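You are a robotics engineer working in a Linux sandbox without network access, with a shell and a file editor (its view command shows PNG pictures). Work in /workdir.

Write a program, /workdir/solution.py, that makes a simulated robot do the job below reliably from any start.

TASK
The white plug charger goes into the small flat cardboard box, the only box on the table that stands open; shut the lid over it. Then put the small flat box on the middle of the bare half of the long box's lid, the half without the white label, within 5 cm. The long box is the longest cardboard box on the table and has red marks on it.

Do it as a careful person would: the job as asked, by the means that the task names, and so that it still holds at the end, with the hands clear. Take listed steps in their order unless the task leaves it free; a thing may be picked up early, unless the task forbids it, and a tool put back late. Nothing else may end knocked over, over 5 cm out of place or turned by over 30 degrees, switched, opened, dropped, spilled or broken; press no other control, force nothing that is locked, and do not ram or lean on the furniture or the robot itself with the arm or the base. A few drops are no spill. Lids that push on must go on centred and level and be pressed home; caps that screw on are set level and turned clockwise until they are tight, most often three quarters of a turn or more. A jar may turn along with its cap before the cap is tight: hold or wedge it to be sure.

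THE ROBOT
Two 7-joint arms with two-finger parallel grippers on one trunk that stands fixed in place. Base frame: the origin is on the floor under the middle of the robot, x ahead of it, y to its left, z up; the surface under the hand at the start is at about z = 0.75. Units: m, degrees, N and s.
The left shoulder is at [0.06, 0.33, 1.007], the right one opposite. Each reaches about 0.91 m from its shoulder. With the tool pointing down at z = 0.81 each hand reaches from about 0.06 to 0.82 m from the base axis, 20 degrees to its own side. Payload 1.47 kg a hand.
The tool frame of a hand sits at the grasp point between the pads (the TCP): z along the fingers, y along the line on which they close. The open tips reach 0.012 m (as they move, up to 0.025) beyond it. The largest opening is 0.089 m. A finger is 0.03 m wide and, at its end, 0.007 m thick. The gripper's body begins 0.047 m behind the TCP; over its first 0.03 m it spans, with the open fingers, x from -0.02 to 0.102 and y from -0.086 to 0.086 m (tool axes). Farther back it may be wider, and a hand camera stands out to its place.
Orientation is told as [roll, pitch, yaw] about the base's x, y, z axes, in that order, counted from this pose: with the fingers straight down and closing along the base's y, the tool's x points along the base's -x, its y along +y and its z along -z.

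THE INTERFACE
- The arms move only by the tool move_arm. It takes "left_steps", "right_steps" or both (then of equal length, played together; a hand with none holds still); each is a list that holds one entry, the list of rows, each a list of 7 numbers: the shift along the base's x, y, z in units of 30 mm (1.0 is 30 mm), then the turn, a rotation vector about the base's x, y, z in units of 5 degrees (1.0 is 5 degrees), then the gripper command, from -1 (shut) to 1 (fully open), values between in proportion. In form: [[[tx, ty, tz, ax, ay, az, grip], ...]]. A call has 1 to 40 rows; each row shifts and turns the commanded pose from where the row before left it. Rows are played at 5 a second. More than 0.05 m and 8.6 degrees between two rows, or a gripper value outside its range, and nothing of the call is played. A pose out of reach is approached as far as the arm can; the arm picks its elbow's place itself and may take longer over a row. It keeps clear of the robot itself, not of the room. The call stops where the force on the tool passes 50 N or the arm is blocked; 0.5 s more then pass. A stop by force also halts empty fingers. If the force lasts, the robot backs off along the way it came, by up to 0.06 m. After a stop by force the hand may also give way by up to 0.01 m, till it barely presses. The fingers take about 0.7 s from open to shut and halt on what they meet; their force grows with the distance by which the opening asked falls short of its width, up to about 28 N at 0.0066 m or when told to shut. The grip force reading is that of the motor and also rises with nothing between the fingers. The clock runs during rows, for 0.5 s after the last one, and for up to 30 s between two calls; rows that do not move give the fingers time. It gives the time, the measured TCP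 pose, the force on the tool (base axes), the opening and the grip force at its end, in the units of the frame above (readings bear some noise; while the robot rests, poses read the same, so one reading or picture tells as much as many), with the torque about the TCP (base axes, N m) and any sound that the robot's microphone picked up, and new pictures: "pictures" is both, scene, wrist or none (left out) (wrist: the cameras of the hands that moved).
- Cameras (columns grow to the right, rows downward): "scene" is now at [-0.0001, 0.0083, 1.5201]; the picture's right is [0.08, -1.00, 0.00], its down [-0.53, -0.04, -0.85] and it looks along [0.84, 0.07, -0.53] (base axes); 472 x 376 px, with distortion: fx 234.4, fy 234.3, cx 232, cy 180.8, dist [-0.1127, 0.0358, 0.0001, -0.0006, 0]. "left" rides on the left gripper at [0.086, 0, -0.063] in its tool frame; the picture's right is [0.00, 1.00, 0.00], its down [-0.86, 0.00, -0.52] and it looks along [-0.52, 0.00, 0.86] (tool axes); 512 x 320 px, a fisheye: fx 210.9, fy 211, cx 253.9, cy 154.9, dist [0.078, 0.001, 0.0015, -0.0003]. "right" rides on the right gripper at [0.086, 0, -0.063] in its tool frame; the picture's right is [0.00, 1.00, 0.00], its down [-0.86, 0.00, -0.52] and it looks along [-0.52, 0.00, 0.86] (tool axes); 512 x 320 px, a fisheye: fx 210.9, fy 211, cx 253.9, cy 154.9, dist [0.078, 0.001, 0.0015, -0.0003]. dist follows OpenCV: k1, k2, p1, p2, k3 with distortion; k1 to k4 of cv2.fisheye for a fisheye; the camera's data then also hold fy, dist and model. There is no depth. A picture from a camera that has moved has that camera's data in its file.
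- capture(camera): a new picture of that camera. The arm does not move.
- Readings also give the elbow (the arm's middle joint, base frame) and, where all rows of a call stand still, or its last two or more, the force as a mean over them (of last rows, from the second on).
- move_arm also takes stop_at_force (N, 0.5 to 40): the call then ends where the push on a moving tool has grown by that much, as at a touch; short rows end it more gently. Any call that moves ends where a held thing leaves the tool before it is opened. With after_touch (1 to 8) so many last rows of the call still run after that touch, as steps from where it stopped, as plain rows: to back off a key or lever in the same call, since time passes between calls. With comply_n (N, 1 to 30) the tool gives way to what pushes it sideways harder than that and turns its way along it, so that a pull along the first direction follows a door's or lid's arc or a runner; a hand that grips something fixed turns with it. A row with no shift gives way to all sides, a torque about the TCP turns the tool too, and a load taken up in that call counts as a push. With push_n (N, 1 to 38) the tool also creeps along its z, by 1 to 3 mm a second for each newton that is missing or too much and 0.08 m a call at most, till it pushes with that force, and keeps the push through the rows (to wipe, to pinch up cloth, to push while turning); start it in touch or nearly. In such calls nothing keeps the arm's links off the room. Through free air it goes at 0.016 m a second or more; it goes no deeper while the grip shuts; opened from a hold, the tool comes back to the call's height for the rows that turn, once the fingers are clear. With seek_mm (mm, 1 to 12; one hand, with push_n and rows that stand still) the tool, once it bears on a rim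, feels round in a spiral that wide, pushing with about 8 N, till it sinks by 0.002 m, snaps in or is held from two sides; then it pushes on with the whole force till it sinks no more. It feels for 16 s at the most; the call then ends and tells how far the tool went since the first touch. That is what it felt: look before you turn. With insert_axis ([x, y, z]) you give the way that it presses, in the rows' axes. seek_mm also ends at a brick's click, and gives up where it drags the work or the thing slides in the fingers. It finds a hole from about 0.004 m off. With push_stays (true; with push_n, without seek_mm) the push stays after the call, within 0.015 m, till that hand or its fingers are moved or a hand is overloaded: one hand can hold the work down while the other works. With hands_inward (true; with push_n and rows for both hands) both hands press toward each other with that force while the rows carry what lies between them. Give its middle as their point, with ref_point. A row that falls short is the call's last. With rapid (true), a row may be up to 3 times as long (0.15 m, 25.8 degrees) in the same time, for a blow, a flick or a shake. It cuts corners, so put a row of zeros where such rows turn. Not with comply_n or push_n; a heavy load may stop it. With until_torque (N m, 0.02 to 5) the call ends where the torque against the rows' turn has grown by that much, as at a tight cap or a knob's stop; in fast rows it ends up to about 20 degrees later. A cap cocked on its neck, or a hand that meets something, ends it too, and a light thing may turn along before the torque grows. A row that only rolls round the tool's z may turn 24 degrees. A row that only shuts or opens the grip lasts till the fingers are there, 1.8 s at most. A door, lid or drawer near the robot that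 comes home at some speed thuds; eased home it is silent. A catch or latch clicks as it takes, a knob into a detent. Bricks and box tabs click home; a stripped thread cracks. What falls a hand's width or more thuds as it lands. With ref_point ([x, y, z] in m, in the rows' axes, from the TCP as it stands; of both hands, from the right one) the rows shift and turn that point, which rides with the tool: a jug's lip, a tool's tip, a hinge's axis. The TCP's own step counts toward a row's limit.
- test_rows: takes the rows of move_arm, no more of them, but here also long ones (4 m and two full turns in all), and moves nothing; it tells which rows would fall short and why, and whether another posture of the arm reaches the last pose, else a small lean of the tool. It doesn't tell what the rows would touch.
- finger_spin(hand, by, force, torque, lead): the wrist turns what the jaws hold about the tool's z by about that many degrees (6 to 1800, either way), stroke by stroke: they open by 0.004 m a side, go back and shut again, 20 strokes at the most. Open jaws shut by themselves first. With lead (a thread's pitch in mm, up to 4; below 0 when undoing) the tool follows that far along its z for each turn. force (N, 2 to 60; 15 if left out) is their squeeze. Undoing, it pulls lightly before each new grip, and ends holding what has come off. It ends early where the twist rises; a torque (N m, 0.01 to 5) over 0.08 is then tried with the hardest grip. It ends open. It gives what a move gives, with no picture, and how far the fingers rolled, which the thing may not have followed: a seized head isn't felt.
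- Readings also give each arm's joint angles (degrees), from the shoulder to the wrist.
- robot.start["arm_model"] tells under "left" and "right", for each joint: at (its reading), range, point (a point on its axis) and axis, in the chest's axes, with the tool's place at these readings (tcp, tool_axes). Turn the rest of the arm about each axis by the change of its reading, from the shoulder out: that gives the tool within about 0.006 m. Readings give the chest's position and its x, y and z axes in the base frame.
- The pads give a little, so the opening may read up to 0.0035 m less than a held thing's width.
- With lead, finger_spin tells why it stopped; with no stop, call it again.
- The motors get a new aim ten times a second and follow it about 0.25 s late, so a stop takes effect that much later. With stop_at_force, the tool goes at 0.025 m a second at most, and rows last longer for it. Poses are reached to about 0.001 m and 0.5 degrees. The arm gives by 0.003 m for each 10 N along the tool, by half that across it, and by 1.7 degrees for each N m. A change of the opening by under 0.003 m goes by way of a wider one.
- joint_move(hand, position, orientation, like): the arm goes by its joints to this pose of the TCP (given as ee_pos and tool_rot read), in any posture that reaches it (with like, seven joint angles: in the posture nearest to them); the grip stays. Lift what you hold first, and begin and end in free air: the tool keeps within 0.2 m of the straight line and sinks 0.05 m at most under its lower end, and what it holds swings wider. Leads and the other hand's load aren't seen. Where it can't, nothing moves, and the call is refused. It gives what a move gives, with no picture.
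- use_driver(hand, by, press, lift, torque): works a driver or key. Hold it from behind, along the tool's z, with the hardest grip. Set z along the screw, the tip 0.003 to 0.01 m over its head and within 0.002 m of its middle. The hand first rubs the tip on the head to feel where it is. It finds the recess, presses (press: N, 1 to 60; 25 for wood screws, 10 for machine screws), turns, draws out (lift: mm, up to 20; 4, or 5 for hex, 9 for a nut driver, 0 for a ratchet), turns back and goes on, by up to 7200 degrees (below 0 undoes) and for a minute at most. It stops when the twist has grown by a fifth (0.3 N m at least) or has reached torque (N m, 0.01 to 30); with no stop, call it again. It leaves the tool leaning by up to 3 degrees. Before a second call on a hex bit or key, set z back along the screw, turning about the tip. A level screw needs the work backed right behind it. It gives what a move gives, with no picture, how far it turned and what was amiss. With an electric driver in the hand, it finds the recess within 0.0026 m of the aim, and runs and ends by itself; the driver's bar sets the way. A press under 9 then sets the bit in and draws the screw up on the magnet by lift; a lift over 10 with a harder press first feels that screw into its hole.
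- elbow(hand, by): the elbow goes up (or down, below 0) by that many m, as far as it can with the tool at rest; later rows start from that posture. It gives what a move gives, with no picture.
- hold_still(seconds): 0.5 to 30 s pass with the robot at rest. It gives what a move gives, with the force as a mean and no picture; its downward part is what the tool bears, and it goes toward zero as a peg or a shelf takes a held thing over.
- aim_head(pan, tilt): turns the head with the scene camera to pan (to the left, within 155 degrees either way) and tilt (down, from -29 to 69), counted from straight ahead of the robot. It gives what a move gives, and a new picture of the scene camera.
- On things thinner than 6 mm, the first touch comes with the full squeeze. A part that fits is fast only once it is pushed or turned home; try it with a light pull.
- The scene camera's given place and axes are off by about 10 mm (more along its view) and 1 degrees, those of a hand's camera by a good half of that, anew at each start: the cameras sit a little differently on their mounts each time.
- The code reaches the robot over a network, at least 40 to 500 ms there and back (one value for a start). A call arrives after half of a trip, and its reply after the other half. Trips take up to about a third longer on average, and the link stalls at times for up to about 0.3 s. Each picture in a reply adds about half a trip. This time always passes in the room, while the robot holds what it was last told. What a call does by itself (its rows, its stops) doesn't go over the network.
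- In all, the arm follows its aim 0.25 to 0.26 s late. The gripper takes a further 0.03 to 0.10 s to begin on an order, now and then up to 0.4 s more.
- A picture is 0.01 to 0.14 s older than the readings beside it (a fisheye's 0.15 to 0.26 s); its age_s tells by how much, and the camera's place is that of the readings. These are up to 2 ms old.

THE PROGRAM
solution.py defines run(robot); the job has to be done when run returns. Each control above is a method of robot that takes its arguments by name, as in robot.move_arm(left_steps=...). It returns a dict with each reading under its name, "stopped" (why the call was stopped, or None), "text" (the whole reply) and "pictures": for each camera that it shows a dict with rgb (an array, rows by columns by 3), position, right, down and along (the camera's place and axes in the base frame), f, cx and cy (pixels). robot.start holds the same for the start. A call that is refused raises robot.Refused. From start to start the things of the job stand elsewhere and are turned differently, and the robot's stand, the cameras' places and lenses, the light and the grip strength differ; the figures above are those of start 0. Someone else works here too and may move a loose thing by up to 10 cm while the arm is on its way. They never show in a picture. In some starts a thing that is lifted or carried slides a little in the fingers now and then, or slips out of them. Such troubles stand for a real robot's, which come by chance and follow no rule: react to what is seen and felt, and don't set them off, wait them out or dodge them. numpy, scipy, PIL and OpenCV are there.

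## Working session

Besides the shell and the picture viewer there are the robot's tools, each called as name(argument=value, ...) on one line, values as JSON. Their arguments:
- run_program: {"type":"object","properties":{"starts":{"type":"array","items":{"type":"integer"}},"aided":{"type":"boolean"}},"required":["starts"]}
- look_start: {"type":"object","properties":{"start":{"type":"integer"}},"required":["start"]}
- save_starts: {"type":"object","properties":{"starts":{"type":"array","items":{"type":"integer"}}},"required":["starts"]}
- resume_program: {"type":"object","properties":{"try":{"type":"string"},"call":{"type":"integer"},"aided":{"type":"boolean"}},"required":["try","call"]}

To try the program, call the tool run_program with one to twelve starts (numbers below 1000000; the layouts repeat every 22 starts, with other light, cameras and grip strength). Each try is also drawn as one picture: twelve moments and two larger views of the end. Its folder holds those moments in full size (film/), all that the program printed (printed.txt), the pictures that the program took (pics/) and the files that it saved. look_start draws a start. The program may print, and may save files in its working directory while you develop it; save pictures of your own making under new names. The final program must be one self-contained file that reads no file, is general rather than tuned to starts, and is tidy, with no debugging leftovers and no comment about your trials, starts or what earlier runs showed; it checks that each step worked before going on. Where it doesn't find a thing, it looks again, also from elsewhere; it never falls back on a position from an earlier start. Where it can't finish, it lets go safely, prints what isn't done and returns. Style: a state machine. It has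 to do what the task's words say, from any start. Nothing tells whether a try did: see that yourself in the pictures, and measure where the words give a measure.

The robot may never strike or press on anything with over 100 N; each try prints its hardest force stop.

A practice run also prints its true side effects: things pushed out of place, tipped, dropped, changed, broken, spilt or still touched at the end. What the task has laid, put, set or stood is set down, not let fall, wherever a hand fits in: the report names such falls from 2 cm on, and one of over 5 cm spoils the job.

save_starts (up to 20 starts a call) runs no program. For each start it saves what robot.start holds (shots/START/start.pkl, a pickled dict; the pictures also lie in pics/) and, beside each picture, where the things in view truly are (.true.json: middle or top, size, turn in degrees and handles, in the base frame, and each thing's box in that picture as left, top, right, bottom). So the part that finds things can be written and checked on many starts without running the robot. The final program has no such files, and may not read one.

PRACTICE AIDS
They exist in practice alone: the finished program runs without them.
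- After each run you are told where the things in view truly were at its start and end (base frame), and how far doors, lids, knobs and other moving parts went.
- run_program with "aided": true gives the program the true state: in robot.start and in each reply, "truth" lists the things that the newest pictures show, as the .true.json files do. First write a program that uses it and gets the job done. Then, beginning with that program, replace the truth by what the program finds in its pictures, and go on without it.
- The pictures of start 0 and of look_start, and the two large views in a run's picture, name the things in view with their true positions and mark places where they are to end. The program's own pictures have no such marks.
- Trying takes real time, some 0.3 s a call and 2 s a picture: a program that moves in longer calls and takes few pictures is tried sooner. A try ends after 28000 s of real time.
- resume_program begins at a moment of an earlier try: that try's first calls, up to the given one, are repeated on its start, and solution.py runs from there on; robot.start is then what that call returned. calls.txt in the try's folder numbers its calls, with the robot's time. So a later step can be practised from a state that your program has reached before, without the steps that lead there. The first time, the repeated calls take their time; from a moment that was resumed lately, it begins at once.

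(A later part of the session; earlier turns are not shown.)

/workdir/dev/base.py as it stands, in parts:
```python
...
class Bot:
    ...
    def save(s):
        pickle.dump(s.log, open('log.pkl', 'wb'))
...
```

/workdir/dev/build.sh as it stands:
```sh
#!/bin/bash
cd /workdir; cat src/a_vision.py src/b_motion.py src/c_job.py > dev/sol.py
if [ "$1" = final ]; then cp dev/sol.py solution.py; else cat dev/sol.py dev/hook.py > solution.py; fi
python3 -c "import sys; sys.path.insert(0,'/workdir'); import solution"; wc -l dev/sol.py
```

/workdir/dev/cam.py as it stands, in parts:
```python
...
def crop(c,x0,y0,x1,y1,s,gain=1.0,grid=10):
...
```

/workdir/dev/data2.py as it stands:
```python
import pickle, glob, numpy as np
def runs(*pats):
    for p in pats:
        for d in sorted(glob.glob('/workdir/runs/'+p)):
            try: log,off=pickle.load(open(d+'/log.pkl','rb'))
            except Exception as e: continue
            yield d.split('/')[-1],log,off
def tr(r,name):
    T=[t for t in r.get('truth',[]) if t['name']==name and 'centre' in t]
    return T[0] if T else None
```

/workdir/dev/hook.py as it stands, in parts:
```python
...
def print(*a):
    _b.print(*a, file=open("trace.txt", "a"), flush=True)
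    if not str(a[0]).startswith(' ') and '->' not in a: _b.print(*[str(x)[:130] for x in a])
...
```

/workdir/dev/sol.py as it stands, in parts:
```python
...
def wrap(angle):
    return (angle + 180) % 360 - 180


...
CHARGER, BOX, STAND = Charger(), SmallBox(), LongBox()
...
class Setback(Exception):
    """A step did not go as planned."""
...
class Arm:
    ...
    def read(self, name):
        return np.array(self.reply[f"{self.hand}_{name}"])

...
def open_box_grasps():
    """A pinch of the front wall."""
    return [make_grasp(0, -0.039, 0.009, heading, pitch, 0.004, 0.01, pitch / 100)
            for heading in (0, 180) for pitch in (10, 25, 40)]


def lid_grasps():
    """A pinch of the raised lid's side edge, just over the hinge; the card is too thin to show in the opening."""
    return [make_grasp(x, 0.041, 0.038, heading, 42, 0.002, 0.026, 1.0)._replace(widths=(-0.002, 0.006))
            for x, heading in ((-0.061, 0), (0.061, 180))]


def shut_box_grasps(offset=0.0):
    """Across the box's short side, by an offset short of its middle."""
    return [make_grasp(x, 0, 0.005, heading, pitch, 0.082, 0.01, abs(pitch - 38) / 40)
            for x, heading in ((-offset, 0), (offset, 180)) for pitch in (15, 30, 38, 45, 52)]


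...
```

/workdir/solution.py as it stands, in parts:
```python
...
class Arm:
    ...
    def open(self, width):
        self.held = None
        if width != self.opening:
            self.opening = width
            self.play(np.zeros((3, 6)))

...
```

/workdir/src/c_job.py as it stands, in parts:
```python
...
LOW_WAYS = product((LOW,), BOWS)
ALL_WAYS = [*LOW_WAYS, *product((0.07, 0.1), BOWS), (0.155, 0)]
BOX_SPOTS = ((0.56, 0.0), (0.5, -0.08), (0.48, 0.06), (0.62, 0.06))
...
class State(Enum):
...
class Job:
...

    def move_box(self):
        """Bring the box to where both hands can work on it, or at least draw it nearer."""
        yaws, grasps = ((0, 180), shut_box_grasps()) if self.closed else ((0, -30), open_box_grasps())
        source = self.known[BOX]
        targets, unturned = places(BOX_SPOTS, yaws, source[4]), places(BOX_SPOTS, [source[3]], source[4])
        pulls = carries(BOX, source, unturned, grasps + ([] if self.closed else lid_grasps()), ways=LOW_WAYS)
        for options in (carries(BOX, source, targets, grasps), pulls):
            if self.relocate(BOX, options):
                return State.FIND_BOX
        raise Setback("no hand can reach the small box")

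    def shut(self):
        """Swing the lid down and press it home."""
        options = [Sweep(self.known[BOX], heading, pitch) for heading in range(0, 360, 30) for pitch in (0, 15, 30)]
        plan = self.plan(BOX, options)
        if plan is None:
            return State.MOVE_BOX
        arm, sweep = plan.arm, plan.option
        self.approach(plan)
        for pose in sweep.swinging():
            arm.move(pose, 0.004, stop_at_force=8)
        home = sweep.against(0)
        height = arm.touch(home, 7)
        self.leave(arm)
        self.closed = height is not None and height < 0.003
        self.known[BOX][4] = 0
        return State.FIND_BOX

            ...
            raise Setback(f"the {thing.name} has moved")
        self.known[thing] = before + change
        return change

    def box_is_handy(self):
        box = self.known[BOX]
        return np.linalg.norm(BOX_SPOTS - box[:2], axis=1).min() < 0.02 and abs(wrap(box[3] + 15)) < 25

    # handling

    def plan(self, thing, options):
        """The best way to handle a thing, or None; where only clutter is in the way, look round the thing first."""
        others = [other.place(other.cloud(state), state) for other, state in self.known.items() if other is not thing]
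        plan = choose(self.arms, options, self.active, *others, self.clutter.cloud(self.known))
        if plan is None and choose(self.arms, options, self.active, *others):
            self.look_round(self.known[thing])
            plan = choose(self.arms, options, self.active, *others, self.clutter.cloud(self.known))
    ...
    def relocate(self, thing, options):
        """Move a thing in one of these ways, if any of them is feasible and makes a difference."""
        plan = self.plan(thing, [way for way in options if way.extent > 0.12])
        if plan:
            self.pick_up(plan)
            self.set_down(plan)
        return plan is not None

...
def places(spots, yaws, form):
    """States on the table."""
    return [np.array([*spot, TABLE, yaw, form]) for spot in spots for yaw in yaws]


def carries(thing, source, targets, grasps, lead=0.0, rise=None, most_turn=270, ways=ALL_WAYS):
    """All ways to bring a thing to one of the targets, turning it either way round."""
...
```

View /workdir/runs/033_start220/film.png

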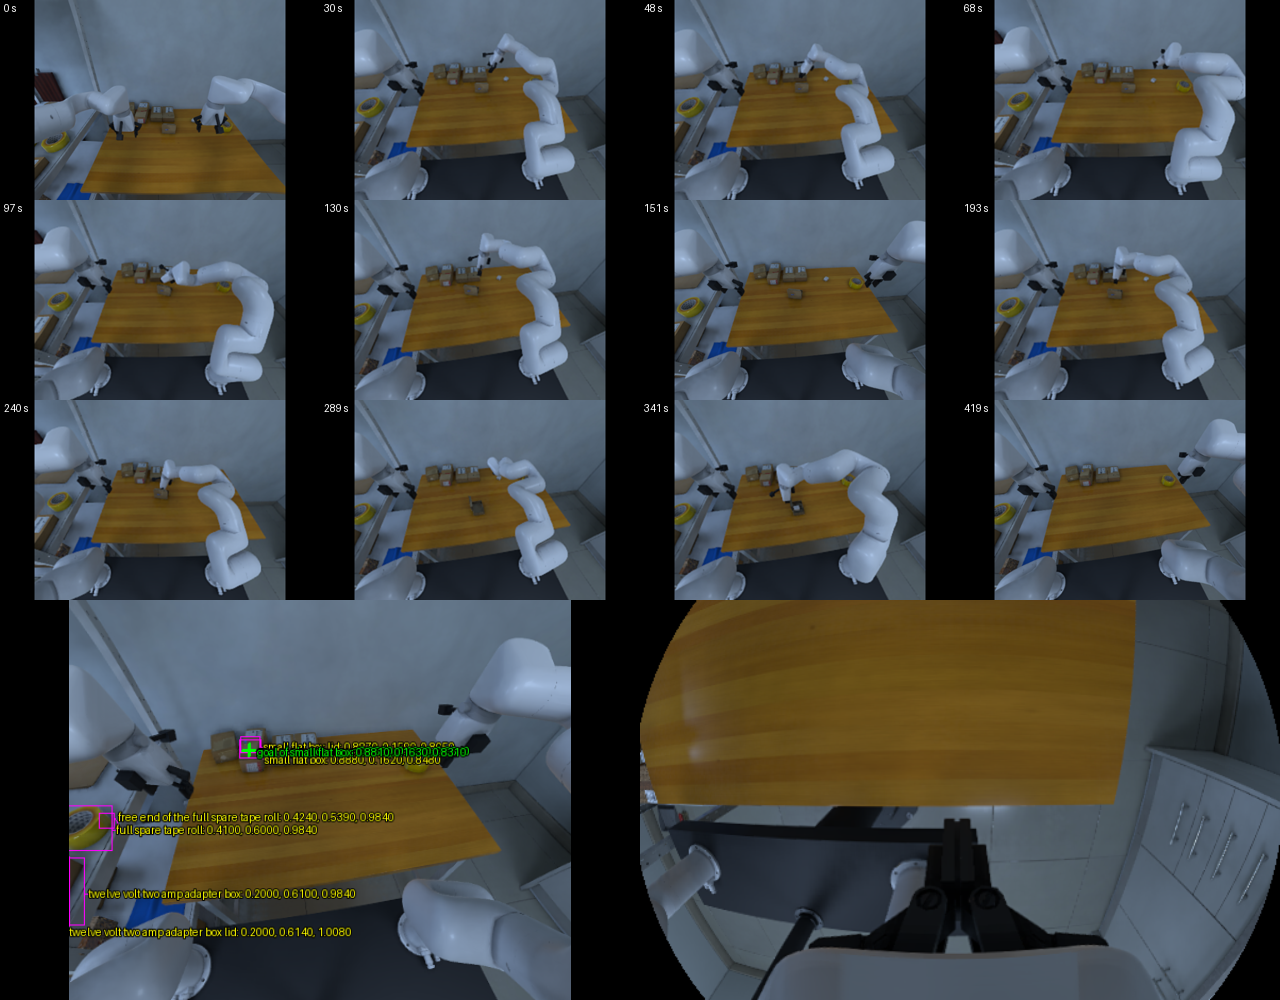

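```bash
cd /workdir/runs/033_start220 && ls pics | grep png | tr '\n' ' '; echo; awk '{printf "%s:%s:%s ", $1,$2,substr($4,1,2)}' calls.txt; echo; cat pics/0*_right.json | head -c 900; ls film
```

```text
000_left.png 000_right.png 000_scene.png 005_scene.png 007_right.png 010_right.png 013_right.png 016_right.png 019_right.png 031_scene.png 035_right.png 037_right.png 042_right.png 046_right.png 048_right.png 061_scene.png 065_right.png 067_right.png 070_right.png 073_right.png 076_right.png 082_scene.png 085_right.png 088_right.png 091_right.png 094_right.png 096_right.png 107_scene.png 110_right.png 113_right.png 116_right.png 119_right.png 121_right.png 134_scene.png 136_left.png 140_right.png 143_right.png 146_right.png 148_right.png 158_right.png 160_right.png 166_right.png 171_right.png 186_right.png 189_left.png 192_left.png 194_left.png 196_left.png 206_left.png 212_left.png 
1:2.1:jo 2:4.2:jo 3:7.2:jo 4:8.5:ai 5:12.9:jo 6:14.6:mo 7:17.6:jo 8:18.6:mo 9:29.6:jo 10:30.5:mo 11:32.4:mo 12:34.4:mo 13:35.4:mo 14:37.1:mo 15:38.1:mo 16:39.5:mo 17:42.6:mo 18:44.0:mo 19:46.5:mo 20:47.9:mo 21:49.4:mo 22:50.4:mo 23:53.2:jo 24:54.3:ai 25:58.9:jo 26:61.5:mo 27:62.4:mo 28:65.9:jo 29:67.7:mo 30:76.8:jo 31:78.3:jo 32:79.3:mo 33:81.2:mo 34:83.0:mo 35:84.0:mo 36:85.7:mo 37:86.7:mo 38:88.0:mo 39:91.0:mo 40:92.6:mo 41:94.8:mo 42:97.4:mo 43:98.7:mo 44:100.5:mo 45:102.3:mo 46:104.1:jo 47:105.3:ai 48:109.6:jo 49:112.2:mo 50:113.1:mo 51:115.8:jo 52:116.8:mo 53:129.5:jo 54:130.4:mo 55:132.3:mo 56:134.1:mo 57:135.0:mo 58:136.7:mo 59:137.7:mo 60:143.9:mo 61:145.5:mo 62:147.4:mo 63:150.2:jo 64:151.3:ai 65:155.4:jo 66:157.8:mo 67:158.7:mo 68:161.5:jo 69:162.5:mo 70:173.9:jo 71:175.6:mo 72:177.6:mo 73:179.3:mo 74:180.4:mo 75:182.2:mo 76:183.2:mo 77:184.5:mo 78:187.7:mo 79:189.3:mo 80:191.6:mo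 81:193.0:mo 82:194.5:mo 83:196.3:mo 84:198.8:jo 85:200.0:ai 86:205.0:jo 87:207.5:mo 88:208.5:mo 89:211.8:jo 90:212.7:mo 91:227.1:jo 92:228.1:mo 93:229.8:mo 94:231.5:mo 95:232.5:mo 96:234.2:mo 97:235.2:mo 98:237.3:mo 99:240.4:mo 100:242.0:mo 101:244.3:mo 102:247.7:mo 103:251.5:mo 104:252.9:mo 105:254.5:mo 106:256.2:mo 107:258.1:jo 108:259.3:ai 109:263.4:jo 110:264.3:mo 111:268.1:jo 112:270.9:jo 113:272.7:mo 114:273.7:mo 115:279.4:jo 116:280.4:mo 117:281.9:mo 118:284.0:mo 119:285.0:mo 120:287.4:mo 121:288.4:mo 122:289.8:mo 123:292.8:mo 124:294.2:mo 125:295.4:mo 126:299.5:mo 127:303.7:mo 128:305.3:mo 129:306.3:mo 130:308.6:mo 131:309.6:mo 132:312.8:mo 133:315.8:mo 134:317.2:mo 135:319.0:mo 136:320.9:mo 137:321.9:mo 138:324.9:jo 139:327.1:jo 140:328.6:mo 141:329.6:mo 142:331.6:mo 143:338.5:mo 144:340.9:mo 145:343.0:mo 146:345.2:mo 147:347.4:mo 148:349.5:mo 149:351.7:mo 150:353.5:mo 151:356.9:mo 152:358.5:mo 153:360.3:mo 154:361.2:mo 155:368.3:jo 156:370.9:jo 157:371.9:mo 158:379.9:jo 159:380.9:mo 160:383.0:mo 161:384.0:mo 162:385.7:mo 163:386.7:mo 164:388.0:mo 165:391.2:mo 166:392.6:mo 167:393.8:mo 168:396.7:mo 169:399.7:mo 170:402.1:mo 171:404.9:mo 172:405.8:mo 173:408.4:mo 174:411.0:mo 175:412.3:mo 176:414.1:mo 177:415.9:mo 178:416.9:mo 179:419.4:jo 
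{"position": [0.3396, -0.2647, 1.1419], "right": [0.0003, 1.0, -0.0001], "down": [0.8557, -0.0003, 0.5174], "along": [0.5174, -0.0003, -0.8557], "f": 210.9, "cx": 253.9, "cy": 154.9, "fy": 211.0, "dist": [0.078, 0.001, 0.0015, -0.0003], "model": "fisheye", "age_s": 0.209}{"position": [0.7175, -0.1091, 1.0532], "right": [0.3426, -0.9395, 0.0001], "down": [-0.9395, -0.3426, 0.0045], "along": [-0.0041, -0.0017, -1.0], "f": 210.9, "cx": 253.9, "cy": 154.9, "fy": 211.0, "dist": [0.078, 0.001, 0.0015, -0.0003], "model": "fisheye", "age_s": 0.208}{"position": [0.8281, -0.3598, 1.0531], "right": [0.001, -1.0, 0.0006], "down": [-1.0, -0.001, -0.0001], "along": [0.0001, -0.0006, -1.0], "f": 210.9, "cx": 253.9, "cy": 154.9, "fy": 211.0, "dist": [0.078, 0.001, 0.0015, -0.0003], "model": "fisheye", "age_s": 0.181}{"position": [0.7654, -0.1151, 1.0489], "right": [0.997, -0.0775, 0.0016], "down": [-0.000_0s.png
01_30s.png
02_48s.png
03_68s.png
04_97s.png
05_130s.png
06_151s.png
07_193s.png
08_240s.png
09_289s.png
10_341s.png
11_419s.png
```

```bash
cd /workdir && cp solution.py dev/final_033.py && dev/build.sh && python3 - <<'E'
from PIL import Image, ImageDraw
import numpy as np
names='016 019 035 046 048 065 073 076 085 094 096 110 119 121 143'.split()
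t=[]
for n in names:
    im=Image.open(f'/workdir/runs/033_start220/pics/{n}_right.png').convert('RGB').crop((86,0,426,300)); ImageDraw.Draw(im).text((2,2),n,fill=(255,255,0)); t.append(np.array(im))
Image.fromarray(np.vstack([np.hstack(t[i:i+5]) for i in range(0,15,5)])).save('/tmp/m.png')
E
```

```text
1281 dev/sol.py
```

View /tmp/m.png

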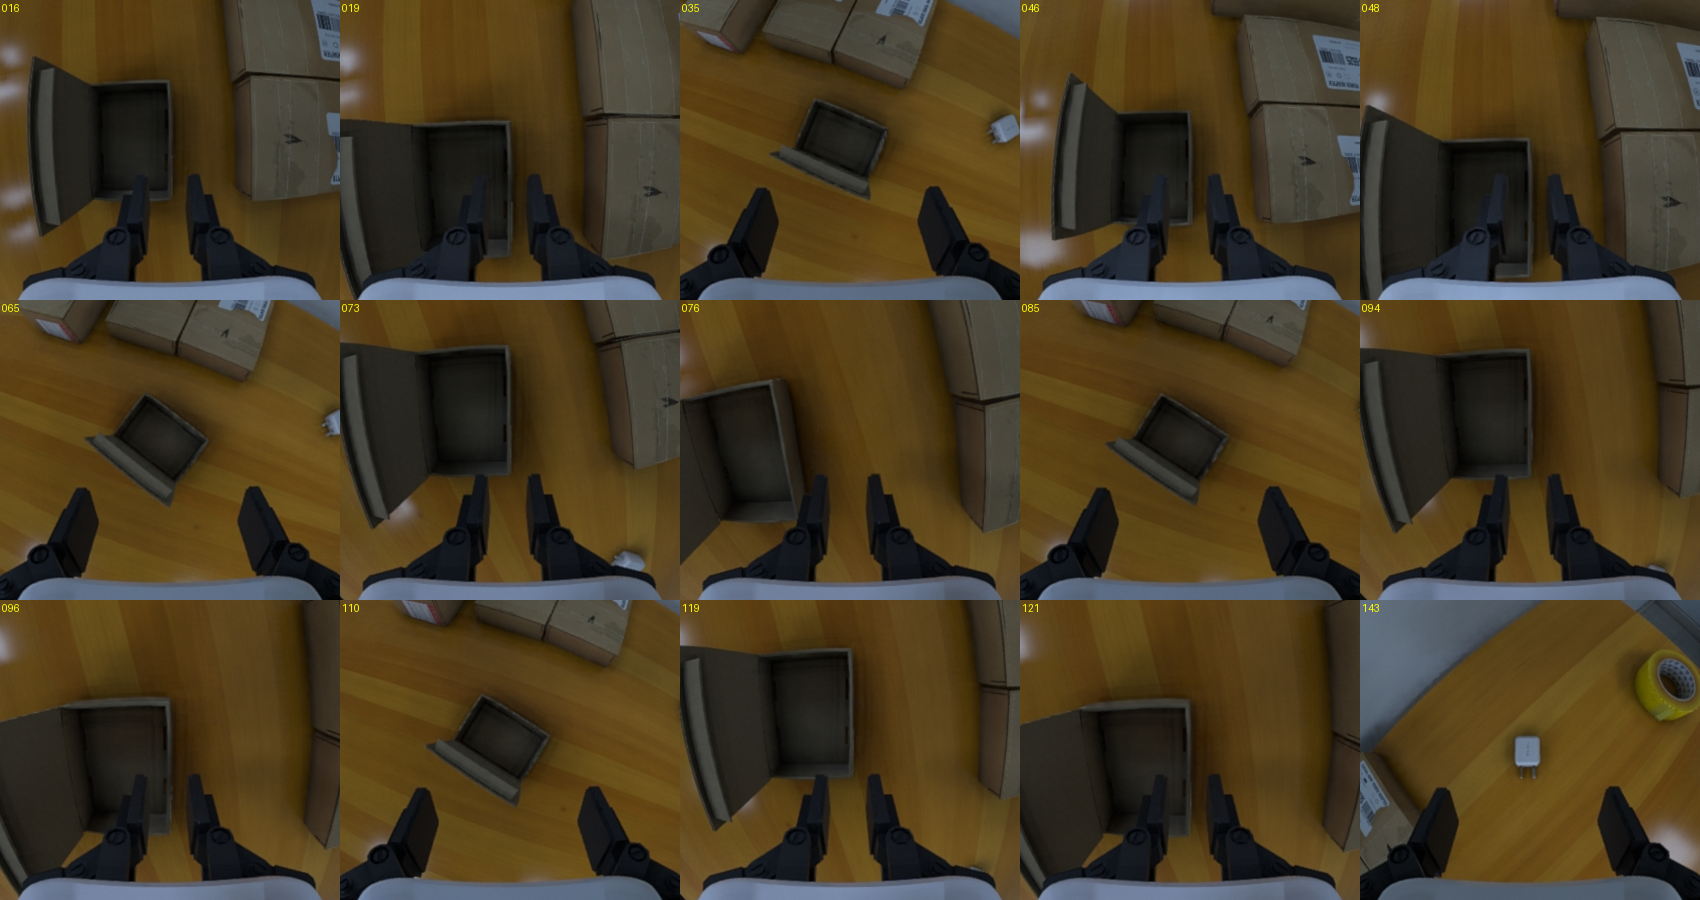

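run_program(starts=[220], aided=true)

```text
start 220: the program ran to its end; ended at 218 s after 96 calls; force stops 0; side effects: none; picture: runs/034_start220/film.png
truly, at the start (base frame, m): plug charger middle [0.839, -0.347, 0.762], turned 135.0 degrees; small flat box lid middle [0.687, -0.092, 0.828], turned to 95.0 degrees (shut 0.0, open 170.0); small flat box middle [0.729, -0.095, 0.767], turned 85.0 degrees; bare front half of the long box lid top [0.881, 0.163, 0.831], turned -95.0 degrees; free end of the full spare tape roll middle [0.424, 0.539, 0.984], turned to 0.0 degrees (shut -10.0, open 178.0); full spare tape roll middle [0.41, 0.6, 0.984], turned -90.0 degrees
truly, at the end (base frame, m): small flat box top [0.886, 0.162, 0.834], turned -5.0 degrees; small flat box lid middle [0.886, 0.159, 0.865], turned to -0.0 degrees (shut 0.0, open 170.0); small flat box middle [0.886, 0.162, 0.848], turned -5.0 degrees; bare front half of the long box lid top [0.881, 0.163, 0.831], turned -95.0 degrees; free end of the full spare tape roll middle [0.424, 0.539, 0.984], turned to 0.0 degrees (shut -10.0, open 178.0); full spare tape roll middle [0.41, 0.6, 0.984], turned -90.0 degrees; twelve volt two amp adapter box lid middle [0.2, 0.614, 1.008], turned to -0.0 degrees (shut 0.0, open 170.0); twelve volt two amp adapter box middle [0.2, 0.61, 0.984], turned -87.0 degrees
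truly, parts that move: small flat box lid turns from 0 (shut) to 170 (open) degrees: 95 at the start, -0 to 95 on the way, -0 at the end; free end of the full spare tape roll turns from -10 (shut) to 178 (open) degrees: 0 at the start, 0 to 0 on the way, 0 at the end; twelve volt two amp adapter box lid turns from 0 (shut) to 170 (open) degrees: -0 at the start, -0 to -0 on the way, -0 at the end; gashed adapter box lid turns from 0 (shut) to 170 (open) degrees: -0 at the start, -0 to -0 on the way, -0 at the end; flat adapter box lid turns from 0 (shut) to 170 (open) degrees: -0 at the start, -0 to -0 on the way, -0 at the end; long box lid turns from 0 (shut) to 170 (open) degrees: -0 at the start, -0 to -0 on the way, -0 at the end; free end of the packing tape roll turns from -10 (shut) to 178 (open) degrees: 0 at the start, 0 to 0 on the way, 0 at the end; small carton left end flap turns from 0 (shut) to 170 (open) degrees: 0 at the start, 0 to 0 on the way, 0 at the end
The job is done.
```

```bash
cd /workdir/dev && cat ../runs/034_start220/trace.txt | head -30; cat > pinch.py <<'E'
import sys,numpy as np
from data2 import *
for name,log,off in runs(*sys.argv[1:]):
    cur=[]
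    for i,(n,what,kw,r) in enumerate(log):
        for h in ('left','right'):
            if h+'_steps' in kw:
                g=kw[h+'_steps'][0][-1][6]; w=r[h+'_grip_width']; z=r[h+'_ee_pos'][2]
                if g==-1 and w<0.012 and z<0.81 and abs(r[h+'_finger_force'])>5: cur.append('%.1f'%(1000*w))
                elif cur: print(name,n,h,' '.join(cur),'F',log[i-1][3][h+'_finger_force']); cur=[]
E
OMP_NUM_THREADS=1 python3 pinch.py '009*' '01*' '02*' '03[0124]*' 2>&1 | head -70
```

```text
SURVEY -> FIND_BOX call 4 t 8 cpu 0.2
   see 6 small box [ 0.728 -0.094 85.471 95.078] err -0.5 1.4 0.5 sh 0.94
FIND_BOX -> FIND_CHARGER call 6 t 14 cpu 2.6
   see 8 charger [  0.839  -0.346 136.034   0.   ] err 0.2 0.9 1.0 sh 1.00
FIND_CHARGER -> PACK call 8 t 19 cpu 3.3
   plan 288 1.5s None
   plan 192 0.3s ('right', ((180, 35, 0.056999999999999995), np.float64(0.008), [0.84, -0.35, 0.75, 136.03, 0.0]), [17.0, 40.0, -12.0, 72.0, -26.0, 49.0, 67.0])
PACK -> MOVE_BOX call 8 t 19 cpu 1.9
   plan 1152 6.5s ('right', ((0, 25, 0.024), np.float64(0.1), [0.62, 0.06, 0.75, 0.0, 95.08]), [2.0, 57.0, 9.0, 38.0, 17.0, 81.0, -81.0])
   see 10 small box [ 0.727 -0.095 85.533 94.833] err -1.9 0.3 0.5 sh 0.95
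   see 13 small box [ 0.727 -0.095 85.766 94.849] err -1.8 -0.1 0.8 sh 0.81
   see 15 small box [ 0.728 -0.096 86.121 95.088] err -1.3 -1.1 1.1 sh 0.63
   grasp 18 0.0026 24.8
   call 24 move_arm stopped in row 13 (right hand): FORCE 
   touch 24 -0.0009962677368003936 [-0.8  0.7  0.2]
MOVE_BOX -> FIND_BOX call 27 t 69 cpu 7.3
   see 28 small box [ 0.622  0.062  0.335 94.815] err -0.5 1.9 0.3 sh 0.93
FIND_BOX -> FIND_CHARGER call 28 t 70 cpu 0.3
   see 31 charger [  0.839  -0.345 135.749   0.   ] err -0.3 1.8 0.7 sh 1.00
FIND_CHARGER -> PACK call 31 t 76 cpu 0.3
   plan 288 1.1s ('right', ((180, 35, 0.056999999999999995), np.float64(0.008), [0.62, 0.06, 0.75, 270.34, 0.0]), [39.0, 49.0, -49.0, 73.0, 10.0, 47.0, 49.0])
   see 34 charger [  0.84   -0.346 135.773   0.   ] err 0.8 1.1 0.8 sh 1.00
   see 37 charger [  0.839  -0.346 135.61    0.   ] err 0.0 0.8 0.6 sh 1.00
   see 39 charger [  0.839  -0.347 135.557   0.   ] err -0.3 0.3 0.6 sh 1.00
   grasp 42 0.0359 27.4
   see 47 small box [ 0.62   0.061  0.398 94.473] err -1.6 1.0 0.4 sh 0.85
   see 49 small box [ 0.621  0.06  -0.083 94.808] err -0.9 -0.1 -0.1 sh 0.69
   call 51 move_arm stopped in row 10 (right hand): FORCE 
   touch 51 0.004439261922040805 [-0.3  0.7  0.7]
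PACK -> FIND_BOX call 54 t 120 cpu 2.3
010_start0 36 right 2.7 2.7 2.7 2.7 2.7 2.7 2.7 2.7 F 24.9
010_start3 30 right 0.0 0.0 0.0 0.0 0.0 0.0 0.0 0.0 0.0 0.0 0.0 0.0 0.0 0.0 0.0 F 22.1
010_start3 55 right 2.9 2.9 2.9 2.9 2.9 2.9 2.9 2.9 F 24.8
011_start7 28 left 2.8 2.8 2.8 2.8 2.8 2.8 2.8 2.8 F 25.3
012_start10 71 right 2.8 2.8 2.8 2.8 2.8 2.8 2.8 2.8 F 22.0
012_start10 90 right 0.0 F 14.9
012_start24 21 right 0.1 F 22.2
012_start24 43 right 0.0 F 22.0
012_start25 25 right 2.7 2.7 2.7 2.7 2.7 2.7 2.7 2.7 F 18.8
012_start26 42 right 2.9 2.9 2.9 2.9 2.9 2.9 2.9 2.9 F 25.2
012_start4 26 left 2.6 2.6 2.6 2.6 2.6 2.6 2.6 2.6 F 22.6
012_start7 29 right 2.6 2.6 2.6 2.6 2.6 2.6 2.6 2.6 F 24.8
013_start22 19 right 2.8 F 25.1
013_start22 26 right 2.8 2.8 F 24.9
013_start29 27 right 2.7 2.7 2.7 2.7 2.7 2.7 2.7 F 24.8
013_start29 47 right 0.0 F 23.1
013_start44 19 right 0.0 F 22.1
019_start45 63 right 0.0 0.0 F 22.5
019_start45 76 right 0.0 0.0 F 22.7
019_start45 90 right 0.1 0.1 0.1 F 23.2
019_start45 103 right 0.0 0.0 0.0 F 23.0
019_start45 115 right 0.0 0.0 F 20.1
019_start45 128 right 0.3 0.3 F 23.0
019_start45 141 right 0.0 0.0 F 22.2
019_start45 154 right 0.0 0.0 F 22.8
019_start45 167 right 0.1 0.1 F 19.4
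019_start45 180 right 0.0 0.0 F 22.5
019_start45 193 right 0.2 0.2 F 22.3
019_start45 207 right 0.0 0.0 0.0 F 19.1
020_start45 58 right 0.0 F 21.2
023_start45 21 right 0.0 F 22.2
024_start67 95 left 0.0 F 16.2
024_start67 116 right 0.0 F 21.2
027_start10 25 right 2.7 2.7 2.7 2.7 2.7 2.7 2.7 F 22.2
027_start29 44 right 2.7 2.7 2.7 2.7 2.7 2.7 2.7 F 24.7
027_start44 19 right 3.0 F 24.8
027_start44 25 right 3.0 3.0 F 25.2
027_start47 42 left 2.8 2.8 2.8 2.8 2.8 2.8 2.8 F 25.2
030_start21 25 right 2.8 2.8 2.8 2.8 2.8 2.8 2.8 F 17.4
031_start110 19 right 2.7 F 25.0
031_start110 25 right 2.7 2.7 F 24.6
031_start112 19 right 0.0 F 23.0
031_start113 24 right 2.8 2.8 2.8 2.8 2.8 2.8 2.8 F 19.5
031_start114 24 left 2.7 2.7 2.7 2.7 2.7 2.7 2.7 F 25.1
031_start115 25 left 2.7 2.7 2.7 2.7 2.7 2.7 2.7 F 24.9
031_start117 41 right 2.8 2.8 2.8 2.8 2.8 2.8 2.8 F 24.8
031_start118 25 right 3.0 3.0 3.0 3.0 3.0 3.0 3.0 F 25.3
031_start120 25 right 2.5 2.5 2.5 2.5 2.5 2.5 2.5 F 20.1
031_start121 25 right 2.9 2.9 2.9 2.9 2.9 2.9 2.9 F 24.8
032_start122 19 right 2.8 F 20.2
032_start122 25 right 2.8 2.8 F 19.9
032_start123 26 right 2.5 2.5 2.5 2.5 2.5 2.5 2.5 F 25.4
032_start131 25 right 2.8 2.8 2.8 2.8 2.8 2.8 2.8 F 25.1
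034_start220 19 right 2.6 F 24.8
034_start220 25 right 2.6 2.6 F 24.8
```

```bash
cd /workdir && for d in runs/03[0124]_*; do awk -v d=$(basename $d) '/^   plan/{p=$0} /^[A-Z_]+ ->/{ if (p ~ /float64\(0\.(07|1|155)\)/) print d, $1, $3, p; p=""}' $d/trace.txt; done | cut -c1-200; echo; sed -n 1,200p dev/tcover.py
```

```text
030_start17 STACK CHECK    plan 960 2.6s ('left', ((0, 30, 0.089), np.float64(0.1), [0.83, 0.21, 0.83, 355.21, 0.0]), [31.0, -9.0, 1.0, 138.0, -31.0, 28.0, 53.0])
031_start110 MOVE_BOX FIND_BOX    plan 1152 2.5s ('right', ((0, 25, 0.024), np.float64(0.07), [0.56, 0.0, 0.75, 0.0, 94.59]), [2.0, 56.0, 9.0, 38.0, 17.0, 81.0, -81.0])
032_start122 MOVE_BOX FIND_BOX    plan 1536 6.8s ('right', ((0, 10, 0.024), np.float64(0.07), [0.56, 0.0, 0.75, 0.0, 94.82]), [-8.0, 21.0, 5.0, 91.0, 9.0, 69.0, -98.0])
032_start127 STACK CHECK    plan 960 12.5s ('left', ((0, 30, 0.089), np.float64(0.1), [0.83, 0.21, 0.83, 355.71, 0.0]), [31.0, -9.0, 1.0, 137.0, -31.0, 28.0, 54.0])
034_start220 MOVE_BOX FIND_BOX    plan 1152 6.5s ('right', ((0, 25, 0.024), np.float64(0.1), [0.62, 0.06, 0.75, 0.0, 95.08]), [2.0, 57.0, 9.0, 38.0, 17.0, 81.0, -81.0])

import sys,time,pickle; sys.path.insert(0,'/workdir/dev')
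from sol import *
np.set_printoptions(precision=2,suppress=True,linewidth=200)
class Rb: start=pickle.load(open('/workdir/shots/0/start.pkl','rb'))
LAY=[(.729,-.095,85,.839,-.347,135,.77,-.61),(.544,.089,4,.725,-.1,180,.75,-.434),(.655,-.026,5,.572,-.284,113,.76,-.48),(.55,.13,87,.729,-.067,79,.76,-.39),(.511,-.07,96,.51,-.353,-155,.6,-.49),(.541,-.142,178,.708,-.26,124,.74,-.365),(.475,-.111,2,.761,-.251,97,.75,-.42),(.648,.096,179,.602,-.331,14,.9,-.46),(.537,-.16,-95,.702,-.464,-29,.69,-.61),(.51,-.07,0,.547,-.366,51,.63,-.52),(.523,-.204,-90,.804,-.285,57,.75,-.63),(.568,.07,90,.769,-.332,-142,.7,-.541),(.59,-.26,92,.641,-.105,67,.644,-.5),(.596,-.096,-96,.751,-.203,170,.8,-.6),(.571,.19,-5,.558,-.025,-92,.75,-.398),(.737,-.148,1,.681,-.378,77,.8,-.62),(.64,.126,-94,.534,-.26,-102,.75,-.42)]
SH={2:(-.05,0),6:(-.05,.05),7:(-.05,.05),8:(-.05,0),11:(-.05,.05),15:(.05,0)}
def world(seed):
    rng=np.random.default_rng(seed); dx,dy=rng.choice([0,-.05,.05]),rng.choice([0,.05,-.05])
    if seed<len(LAY): l=LAY[seed]; dx,dy=SH.get(seed,(0,0))
    else:
        while True:
            l=(rng.uniform(.45,.74+dx),rng.uniform(-.3,.22+dy),rng.integers(4)*90+rng.uniform(-12,12),rng.uniform(.47,.85+dx),rng.uniform(-.52,.05),rng.uniform(-180,180),rng.uniform(.55,.95),rng.uniform(-.65,-.35))
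            if np.hypot(l[0]-l[3],l[1]-l[4])>.14 and np.hypot(l[6]-l[3],l[7]-l[4])>.11 and np.hypot(l[6]-l[0],l[7]-l[1])>.16 and (l[3]<.78+dx or l[4]<-.23+dy): break
    job=Job(Rb); c=job.clutter=Clutter(); c.count[:]=0; P=np.dstack([c.x,c.y])
    for x,y,sx,sy,yaw,h in ((.937,.012,.114,.192,-92,6),(.935,-.105,.114,.192,-92,6),(.999,.314,.153,.121,11,8),(.946,.157,.101,.254,-95,8)):
        q=np.abs(turned(P-(x+dx,y+dy),-yaw)); c.count[(q<(sx/2+.004,sy/2+.004)).all(-1)]=h
    c.count[np.hypot(c.x-l[6],c.y-l[7])<.064]=7
    job.known={BOX:np.array([l[0],l[1],.75,l[2],95]),CHARGER:np.array([l[3],l[4],.75,l[5],0])}
    return job,np.array([.946+dx,.157+dy,.75,-5,0]),l
if __name__=='__main__':
  for seed in range(int(sys.argv[1]),int(sys.argv[2])):
    job,stand,l=world(seed); out=[seed,(stand[:2]-(.946,.157)).round(2)]; t=time.time()
    def carry(plan,receiver=None):
        w=plan.option; job.known[w.thing]=w.target.copy(); job.active=plan.arm
        out.append('%s h%d p%d l%d b%d'%(plan.arm.hand[0],w.grasp.heading,w.grasp.pitch,w.lift*1000,w.bow*100)+(' short%d off%d'%(1000*(STAND.bare_middle(stand)[0]-w.target[0]),1000*abs(w.grasp.offset[0])) if w.target[2]>.8 else ''))
    job.set_down=carry; job.look_round=lambda *a:out.append('ROUND'); job.pick_up=job.haul=job.look=lambda *a:None; job.confirm=lambda *a:np.zeros(5); STAND.in_place=lambda *a:True
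    def step(n):
        out.append('|'+n[:5]); job.visits[State[n.upper()]]+=1; return getattr(job,n)()
    try:
        for k in range(6):
            s=step('pack')
            if s is State.FIND_BOX: break
            step(s.name.lower())
        else: raise Setback('loop')
        p=job.plan(BOX,[Sweep(job.known[BOX],h,q) for h in range(0,360,30) for q in (0,15,30)]); out.append('|%s'%(p and '%s%d/%d'%(p.arm.hand[0],p.option.heading,p.option.pitch),))
        job.closed=True; job.known[BOX][4]=0; job.known[STAND]=stand
        for k in range(3):
            s=step('stack')
            if s is State.CHECK: break
            step(s.name.lower())
        else: raise Setback('loop')
    except Setback as e: out.append('FAIL '+str(e)+str(np.array(l)))
    print(*out,'%.0fs'%(time.time()-t),flush=True)
```

```bash
cd /workdir && python3 - <<'E'
p='src/c_job.py'; s=open(p).read()
old=s[s.index('    def move_box(self):'):s.index('    def shut(self):')]
new='''    def move_box(self):
        """Bring the box to where both hands can work on it, or at least nearer; lift it high only if need be."""
        yaws, grasps = ((0, 180), shut_box_grasps()) if self.closed else ((0, -30), open_box_grasps())
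        source = self.known[BOX]
        handy, unturned = places(BOX_SPOTS, yaws, source[4]), places(BOX_SPOTS, [source[3]], source[4])
        choices = [] if self.box_is_near() else [(handy, grasps, LOW_WAYS), (unturned, grasps, LOW_WAYS)]
        choices += [(handy, grasps, ALL_WAYS), (unturned, grasps + ([] if self.closed else lid_grasps()), LOW_WAYS)]
        for targets, holds, ways in choices:
            if self.relocate(BOX, carries(BOX, source, targets, holds, ways=ways)):
                return State.FIND_BOX
        raise Setback("no hand can reach the small box")

'''
s=s.replace(old,new)
old=s[s.index('    def box_is_handy(self):'):s.index('    # handling')]
new='''    def box_is_near(self):
        return np.linalg.norm(BOX_SPOTS - self.known[BOX][:2], axis=1).min() < 0.02

    def box_is_handy(self):
        return self.box_is_near() and abs(wrap(self.known[BOX][3] + 15)) < 25

'''
s=s.replace(old,new); open(p,'w').write(s)
E
awk 'length>120' src/*.py; dev/build.sh; nproc; cd dev; for a in 0 9 18 27 36 45 54 63; do OMP_NUM_THREADS=1 python3 tcover.py $a $((a+9)) > /tmp/tc_$a.txt 2>&1 & done; wait; cat /tmp/tc_{0,9,18,27,36,45,54,63}.txt | cut -c1-230
```

```text
1284 dev/sol.py
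2
0 [0. 0.] |pack |move_ r h0 p25 l8 b0 |pack r h180 p35 l8 b0 |l270/0 |stack l h0 p38 l8 b0 short0 off0 34s
1 [0. 0.] |pack l h180 p35 l8 b0 |l270/0 |stack l h0 p38 l8 b0 short0 off0 22s
2 [-0.05  0.  ] |pack r h0 p35 l8 b0 |r90/15 |stack l h0 p38 l8 b0 short0 off0 22s
3 [0. 0.] |pack |move_ l h180 p10 l8 b0 |pack r h0 p35 l8 b0 |l270/0 |stack l h0 p38 l8 b0 short0 off0 34s
4 [0. 0.] |pack |move_ l h180 p10 l8 b0 |pack r h180 p35 l8 b0 |r90/0 |stack l h0 p38 l8 b0 short0 off0 31s
5 [0. 0.] |pack |move_ r h180 p10 l8 b0 |pack r h180 p35 l8 b9 |r90/0 |stack l h0 p38 l8 b0 short0 off0 37s
6 [-0.05  0.05] |pack |fetch r h270 p10 l8 b0 |pack r h0 p35 l8 b0 |r90/0 |stack l h0 p30 l8 b0 short0 off0 26s
7 [-0.05  0.05] |pack |move_ l h180 p10 l8 b0 |pack r h0 p35 l8 b0 |r90/0 |stack l h0 p30 l8 b0 short0 off0 28s
8 [-0.05  0.  ] |pack |move_ r h0 p10 l8 b0 |pack r h0 p35 l8 b0 |r90/0 |stack l h0 p30 l8 b0 short0 off0 33s
9 [0. 0.] |pack r h0 p35 l8 b0 |r90/0 |stack l h0 p38 l8 b0 short0 off0 20s
10 [0. 0.] |pack |move_ r h0 p10 l8 b0 |pack r h0 p35 l8 b0 |r90/0 |stack l h0 p38 l8 b0 short0 off0 39s
11 [-0.05  0.05] |pack |move_ r h0 p10 l8 b0 |pack r h180 p35 l8 b0 |l270/0 |stack l h0 p30 l8 b0 short0 off0 35s
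12 [0. 0.] |pack |move_ r h0 p10 l8 b0 |pack r h0 p35 l8 b9 |r90/0 |stack l h0 p38 l8 b0 short0 off0 39s
13 [0. 0.] |pack |move_ r h0 p10 l8 b0 |pack r h180 p35 l8 b9 |r90/0 |stack l h0 p38 l8 b0 short0 off0 37s
14 [0. 0.] |pack r h180 p35 l8 b0 |l90/0 |stack l h0 p52 l8 b0 short0 off0 14s
15 [0.05 0.  ] |pack r h0 p35 l8 b0 |r30/15 |stack l h0 p45 l8 b0 short25 off0 21s
16 [0. 0.] |pack r h0 p35 l8 b0 |l90/15 |stack l h0 p38 l8 b0 short0 off0 19s
17 [ 0.05 -0.05] |pack |move_ r h0 p10 l8 b0 |pack r h0 p35 l8 b0 |r90/0 |stack l h0 p45 l8 b0 short25 off12 38s
18 [0.05 0.05] |pack |move_ r h180 p10 l8 b0 |pack r h180 p35 l8 b0 |l90/0 |stack l h0 p52 l8 b0 short12 off0 38s
19 [-0.05  0.05] |pack r h180 p35 l8 b0 |l90/0 |stack l h0 p45 l8 b0 short0 off0 13s
20 [0.05 0.  ] |pack r h180 p35 l8 b0 |r90/0 |stack l h0 p45 l8 b0 short25 off0 20s
21 [ 0.   -0.05] |pack ROUND ROUND |fetch r h180 p10 l8 b0 |pack r h0 p35 l8 b0 |r90/30 |stack |move_ r h180 p30 l8 b0 |stack l h0 p45 l8 b0 short0 off0 127s
22 [0.05 0.05] |pack r h0 p35 l8 b0 |l270/0 |stack l h0 p45 l8 b0 short12 off0 16s
23 [ 0.   -0.05] |pack |fetch r h75 p10 l8 b0 |pack r h0 p35 l8 b18 |r90/0 |stack l h180 p45 l8 b0 short0 off0 41s
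24 [-0.05  0.  ] |pack r h0 p35 l8 b9 |r90/0 |stack l h180 p38 l8 b0 short0 off0 15s
25 [-0.05  0.  ] |pack l h180 p35 l8 b0 |r270/0 |stack l h180 p30 l8 b0 short0 off0 10s
26 [0.05 0.05] |pack r h180 p35 l8 b0 |r270/0 |stack l h180 p52 l8 b0 short12 off0 12s
27 [ 0.   -0.05] |pack |fetch r h90 p10 l8 b9 |pack |move_ r h180 p10 l8 b0 |pack r h180 p35 l8 b0 |r90/0 |stack l h0 p38 l8 b0 short0 off0 67s
28 [-0.05 -0.05] |pack |move_ l h180 p10 l8 b0 |pack r h180 p35 l8 b0 |l270/0 |stack l h0 p38 l8 b0 short0 off0 36s
29 [0.05 0.  ] |pack |move_ r h180 p10 l8 b0 |pack l h0 p35 l8 b0 |l270/0 |stack l h0 p52 l8 b0 short25 off0 42s
30 [0. 0.] |pack r h180 p35 l8 b-18 |r90/0 |stack l h180 p52 l8 b0 short0 off0 15s
31 [-0.05 -0.05] |pack r h180 p35 l8 b0 |r90/0 |stack l h0 p30 l8 b0 short0 off0 17s
32 [0.05 0.  ] |pack |move_ l h180 p10 l8 b0 |pack r h0 p35 l8 b0 |r90/0 |stack l h0 p45 l8 b0 short25 off0 39s
33 [0.05 0.05] |pack |move_ l h180 p10 l8 b0 |pack l h0 p35 l8 b0 |l270/0 |stack l h0 p45 l8 b0 short12 off0 33s
34 [0. 0.] |pack |move_ r h0 p10 l8 b0 |pack r h180 p40 l8 b9 |r90/0 |stack l h0 p38 l8 b0 short0 off0 31s
35 [0.   0.05] |pack r h0 p35 l8 b0 |l270/0 |stack l h0 p38 l8 b0 short0 off0 9s
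36 [-0.05  0.  ] |pack l h180 p40 l8 b9 |l90/0 |stack l h0 p30 l8 b0 short0 off0 21s
37 [ 0.   -0.05] |pack r h180 p35 l8 b-9 |r90/0 |stack |move_ r h180 p30 l8 b0 |stack l h0 p45 l8 b0 short0 off0 85s
38 [0.   0.05] |pack |move_ r h0 p10 l8 b0 |pack l h0 p35 l8 b0 |l270/0 |stack l h0 p45 l8 b0 short0 off0 42s
39 [0.05 0.05] |pack |fetch r h90 p10 l8 b0 |pack |move_ r h0 p10 l8 b0 |pack r h180 p35 l8 b0 |r90/0 |stack l h0 p45 l8 b0 short12 off0 51s
40 [-0.05 -0.05] |pack r h180 p35 l8 b0 |r90/0 |stack l h0 p38 l8 b0 short0 off0 17s
41 [-0.05 -0.05] |pack r h180 p35 l8 b9 |l90/15 |stack l h0 p38 l8 b0 short0 off0 18s
42 [ 0.   -0.05] |pack |move_ l h0 p10 l8 b0 |pack |fetch r h90 p30 l8 b0 |pack r h0 p35 l8 b9 |r90/0 |stack l h0 p38 l8 b0 short0 off0 38s
43 [-0.05  0.05] |pack r h0 p35 l8 b0 |r270/0 |stack l h180 p38 l8 b0 short0 off0 13s
44 [0.05 0.  ] |pack r h0 p35 l8 b0 |r90/0 |stack l h0 p45 l8 b-9 short25 off0 8s
45 [0.05 0.05] |pack |move_ l h180 p10 l8 b0 |pack r h0 p35 l8 b0 |r90/0 |stack l h0 p45 l8 b0 short12 off0 42s
46 [-0.05 -0.05] |pack l h180 p35 l8 b9 |r90/0 |stack l h180 p38 l8 b0 short0 off0 23s
47 [ 0.   -0.05] |pack r h180 p35 l8 b0 |r90/15 |stack l h0 p45 l8 b0 short0 off0 16s
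48 [0.   0.05] |pack r h0 p35 l8 b0 |r90/15 |stack l h0 p38 l8 b0 short0 off0 16s
49 [0.   0.05] |pack |move_ r h180 p10 l8 b0 |pack l h180 p35 l8 b0 |l270/0 |stack l h0 p38 l8 b0 short0 off0 38s
50 [ 0.05 -0.05] |pack r h180 p40 l8 b0 |None |stack |move_ r h180 p45 l8 b0 |stack l h180 p45 l8 b0 short25 off12 55s
51 [-0.05 -0.05] |pack r h180 p35 l8 b0 |l270/0 |stack l h0 p30 l8 b0 short0 off0 16s
52 [0.05 0.05] |pack |move_ l h0 p10 l8 b0 |pack r h180 p40 l8 b0 |l90/0 |stack l h0 p52 l8 b0 short12 off0 30s
53 [0.05 0.  ] |pack r h180 p35 l8 b18 |r90/0 |stack l h0 p45 l8 b-9 short25 off0 25s
54 [0. 0.] |pack |move_ r h180 p10 l8 b0 |pack r h180 p35 l8 b0 |l90/0 |stack l h0 p38 l8 b0 short0 off0 44s
55 [ 0.05 -0.05] |pack r h180 p35 l8 b0 |r90/0 |stack l h0 p45 l8 b0 short25 off12 25s
56 [-0.05 -0.05] |pack |move_ l h180 p10 l8 b-9 |pack r h180 p35 l8 b0 |r90/0 |stack l h0 p30 l8 b0 short0 off0 53s
57 [ 0.   -0.05] |pack r h180 p35 l8 b9 |l90/0 |stack l h0 p45 l8 b0 short0 off0 25s
58 [-0.05  0.  ] |pack r h0 p35 l8 b18 |r90/0 |stack l h180 p38 l8 b0 short0 off0 17s
59 [0.05 0.05] |pack |move_ r h180 p10 l8 b0 |pack r h180 p35 l8 b9 |r90/0 |stack l h0 p45 l70 b-9 short12 off0 52s
60 [0. 0.] |pack |move_ l h0 p10 l8 b0 |pack |fetch r h180 p10 l8 b9 |pack r h180 p35 l8 b9 |r90/0 |stack l h0 p38 l8 b0 short0 off0 54s
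61 [-0.05  0.05] |pack r h180 p40 l8 b-9 |r90/0 |stack |move_ r h180 p30 l8 b0 |stack l h0 p30 l8 b0 short0 off0 30s
62 [-0.05  0.05] |pack r h180 p35 l8 b0 |l270/0 |stack l h0 p30 l8 b0 short0 off0 2s
63 [-0.05  0.05] |pack |move_ r h180 p10 l8 b0 |pack r h180 p35 l8 b0 |r90/0 |stack l h0 p30 l8 b0 short0 off0 59s
64 [-0.05 -0.05] |pack |move_ r h0 p10 l8 b0 |pack |fetch l h270 p30 l8 b-18 |pack r h180 p35 l8 b-18 |r90/0 |stack l h0 p30 l8 b0 short0 off0 120s
65 [0. 0.] |pack r h180 p35 l8 b9 |r90/0 |stack l h0 p38 l8 b0 short0 off0 17s
66 [ 0.05 -0.05] |pack |move_ r h180 p10 l8 b0 |pack r h0 p35 l8 b0 |l90/0 |stack l h0 p52 l8 b0 short25 off12 33s
67 [0.05 0.05] |pack l h0 p35 l8 b0 |r90/0 |stack l h180 p45 l8 b0 short12 off0 20s
68 [-0.05  0.05] |pack r h0 p35 l8 b0 |l90/15 |stack l h0 p30 l8 b0 short0 off0 13s
69 [0.   0.05] |pack |move_ l h180 p10 l8 b0 |pack r h0 p40 l8 b0 |l270/0 |stack l h0 p45 l8 b0 short0 off0 21s
70 [-0.05  0.05] |pack r h180 p35 l8 b0 |r90/0 |stack l h0 p38 l8 b0 short0 off0 8s
71 [0.05 0.  ] |pack |move_ l h180 p10 l8 b0 |pack r h180 p35 l8 b0 |r90/0 |stack l h0 p45 l8 b0 short25 off0 11s
```

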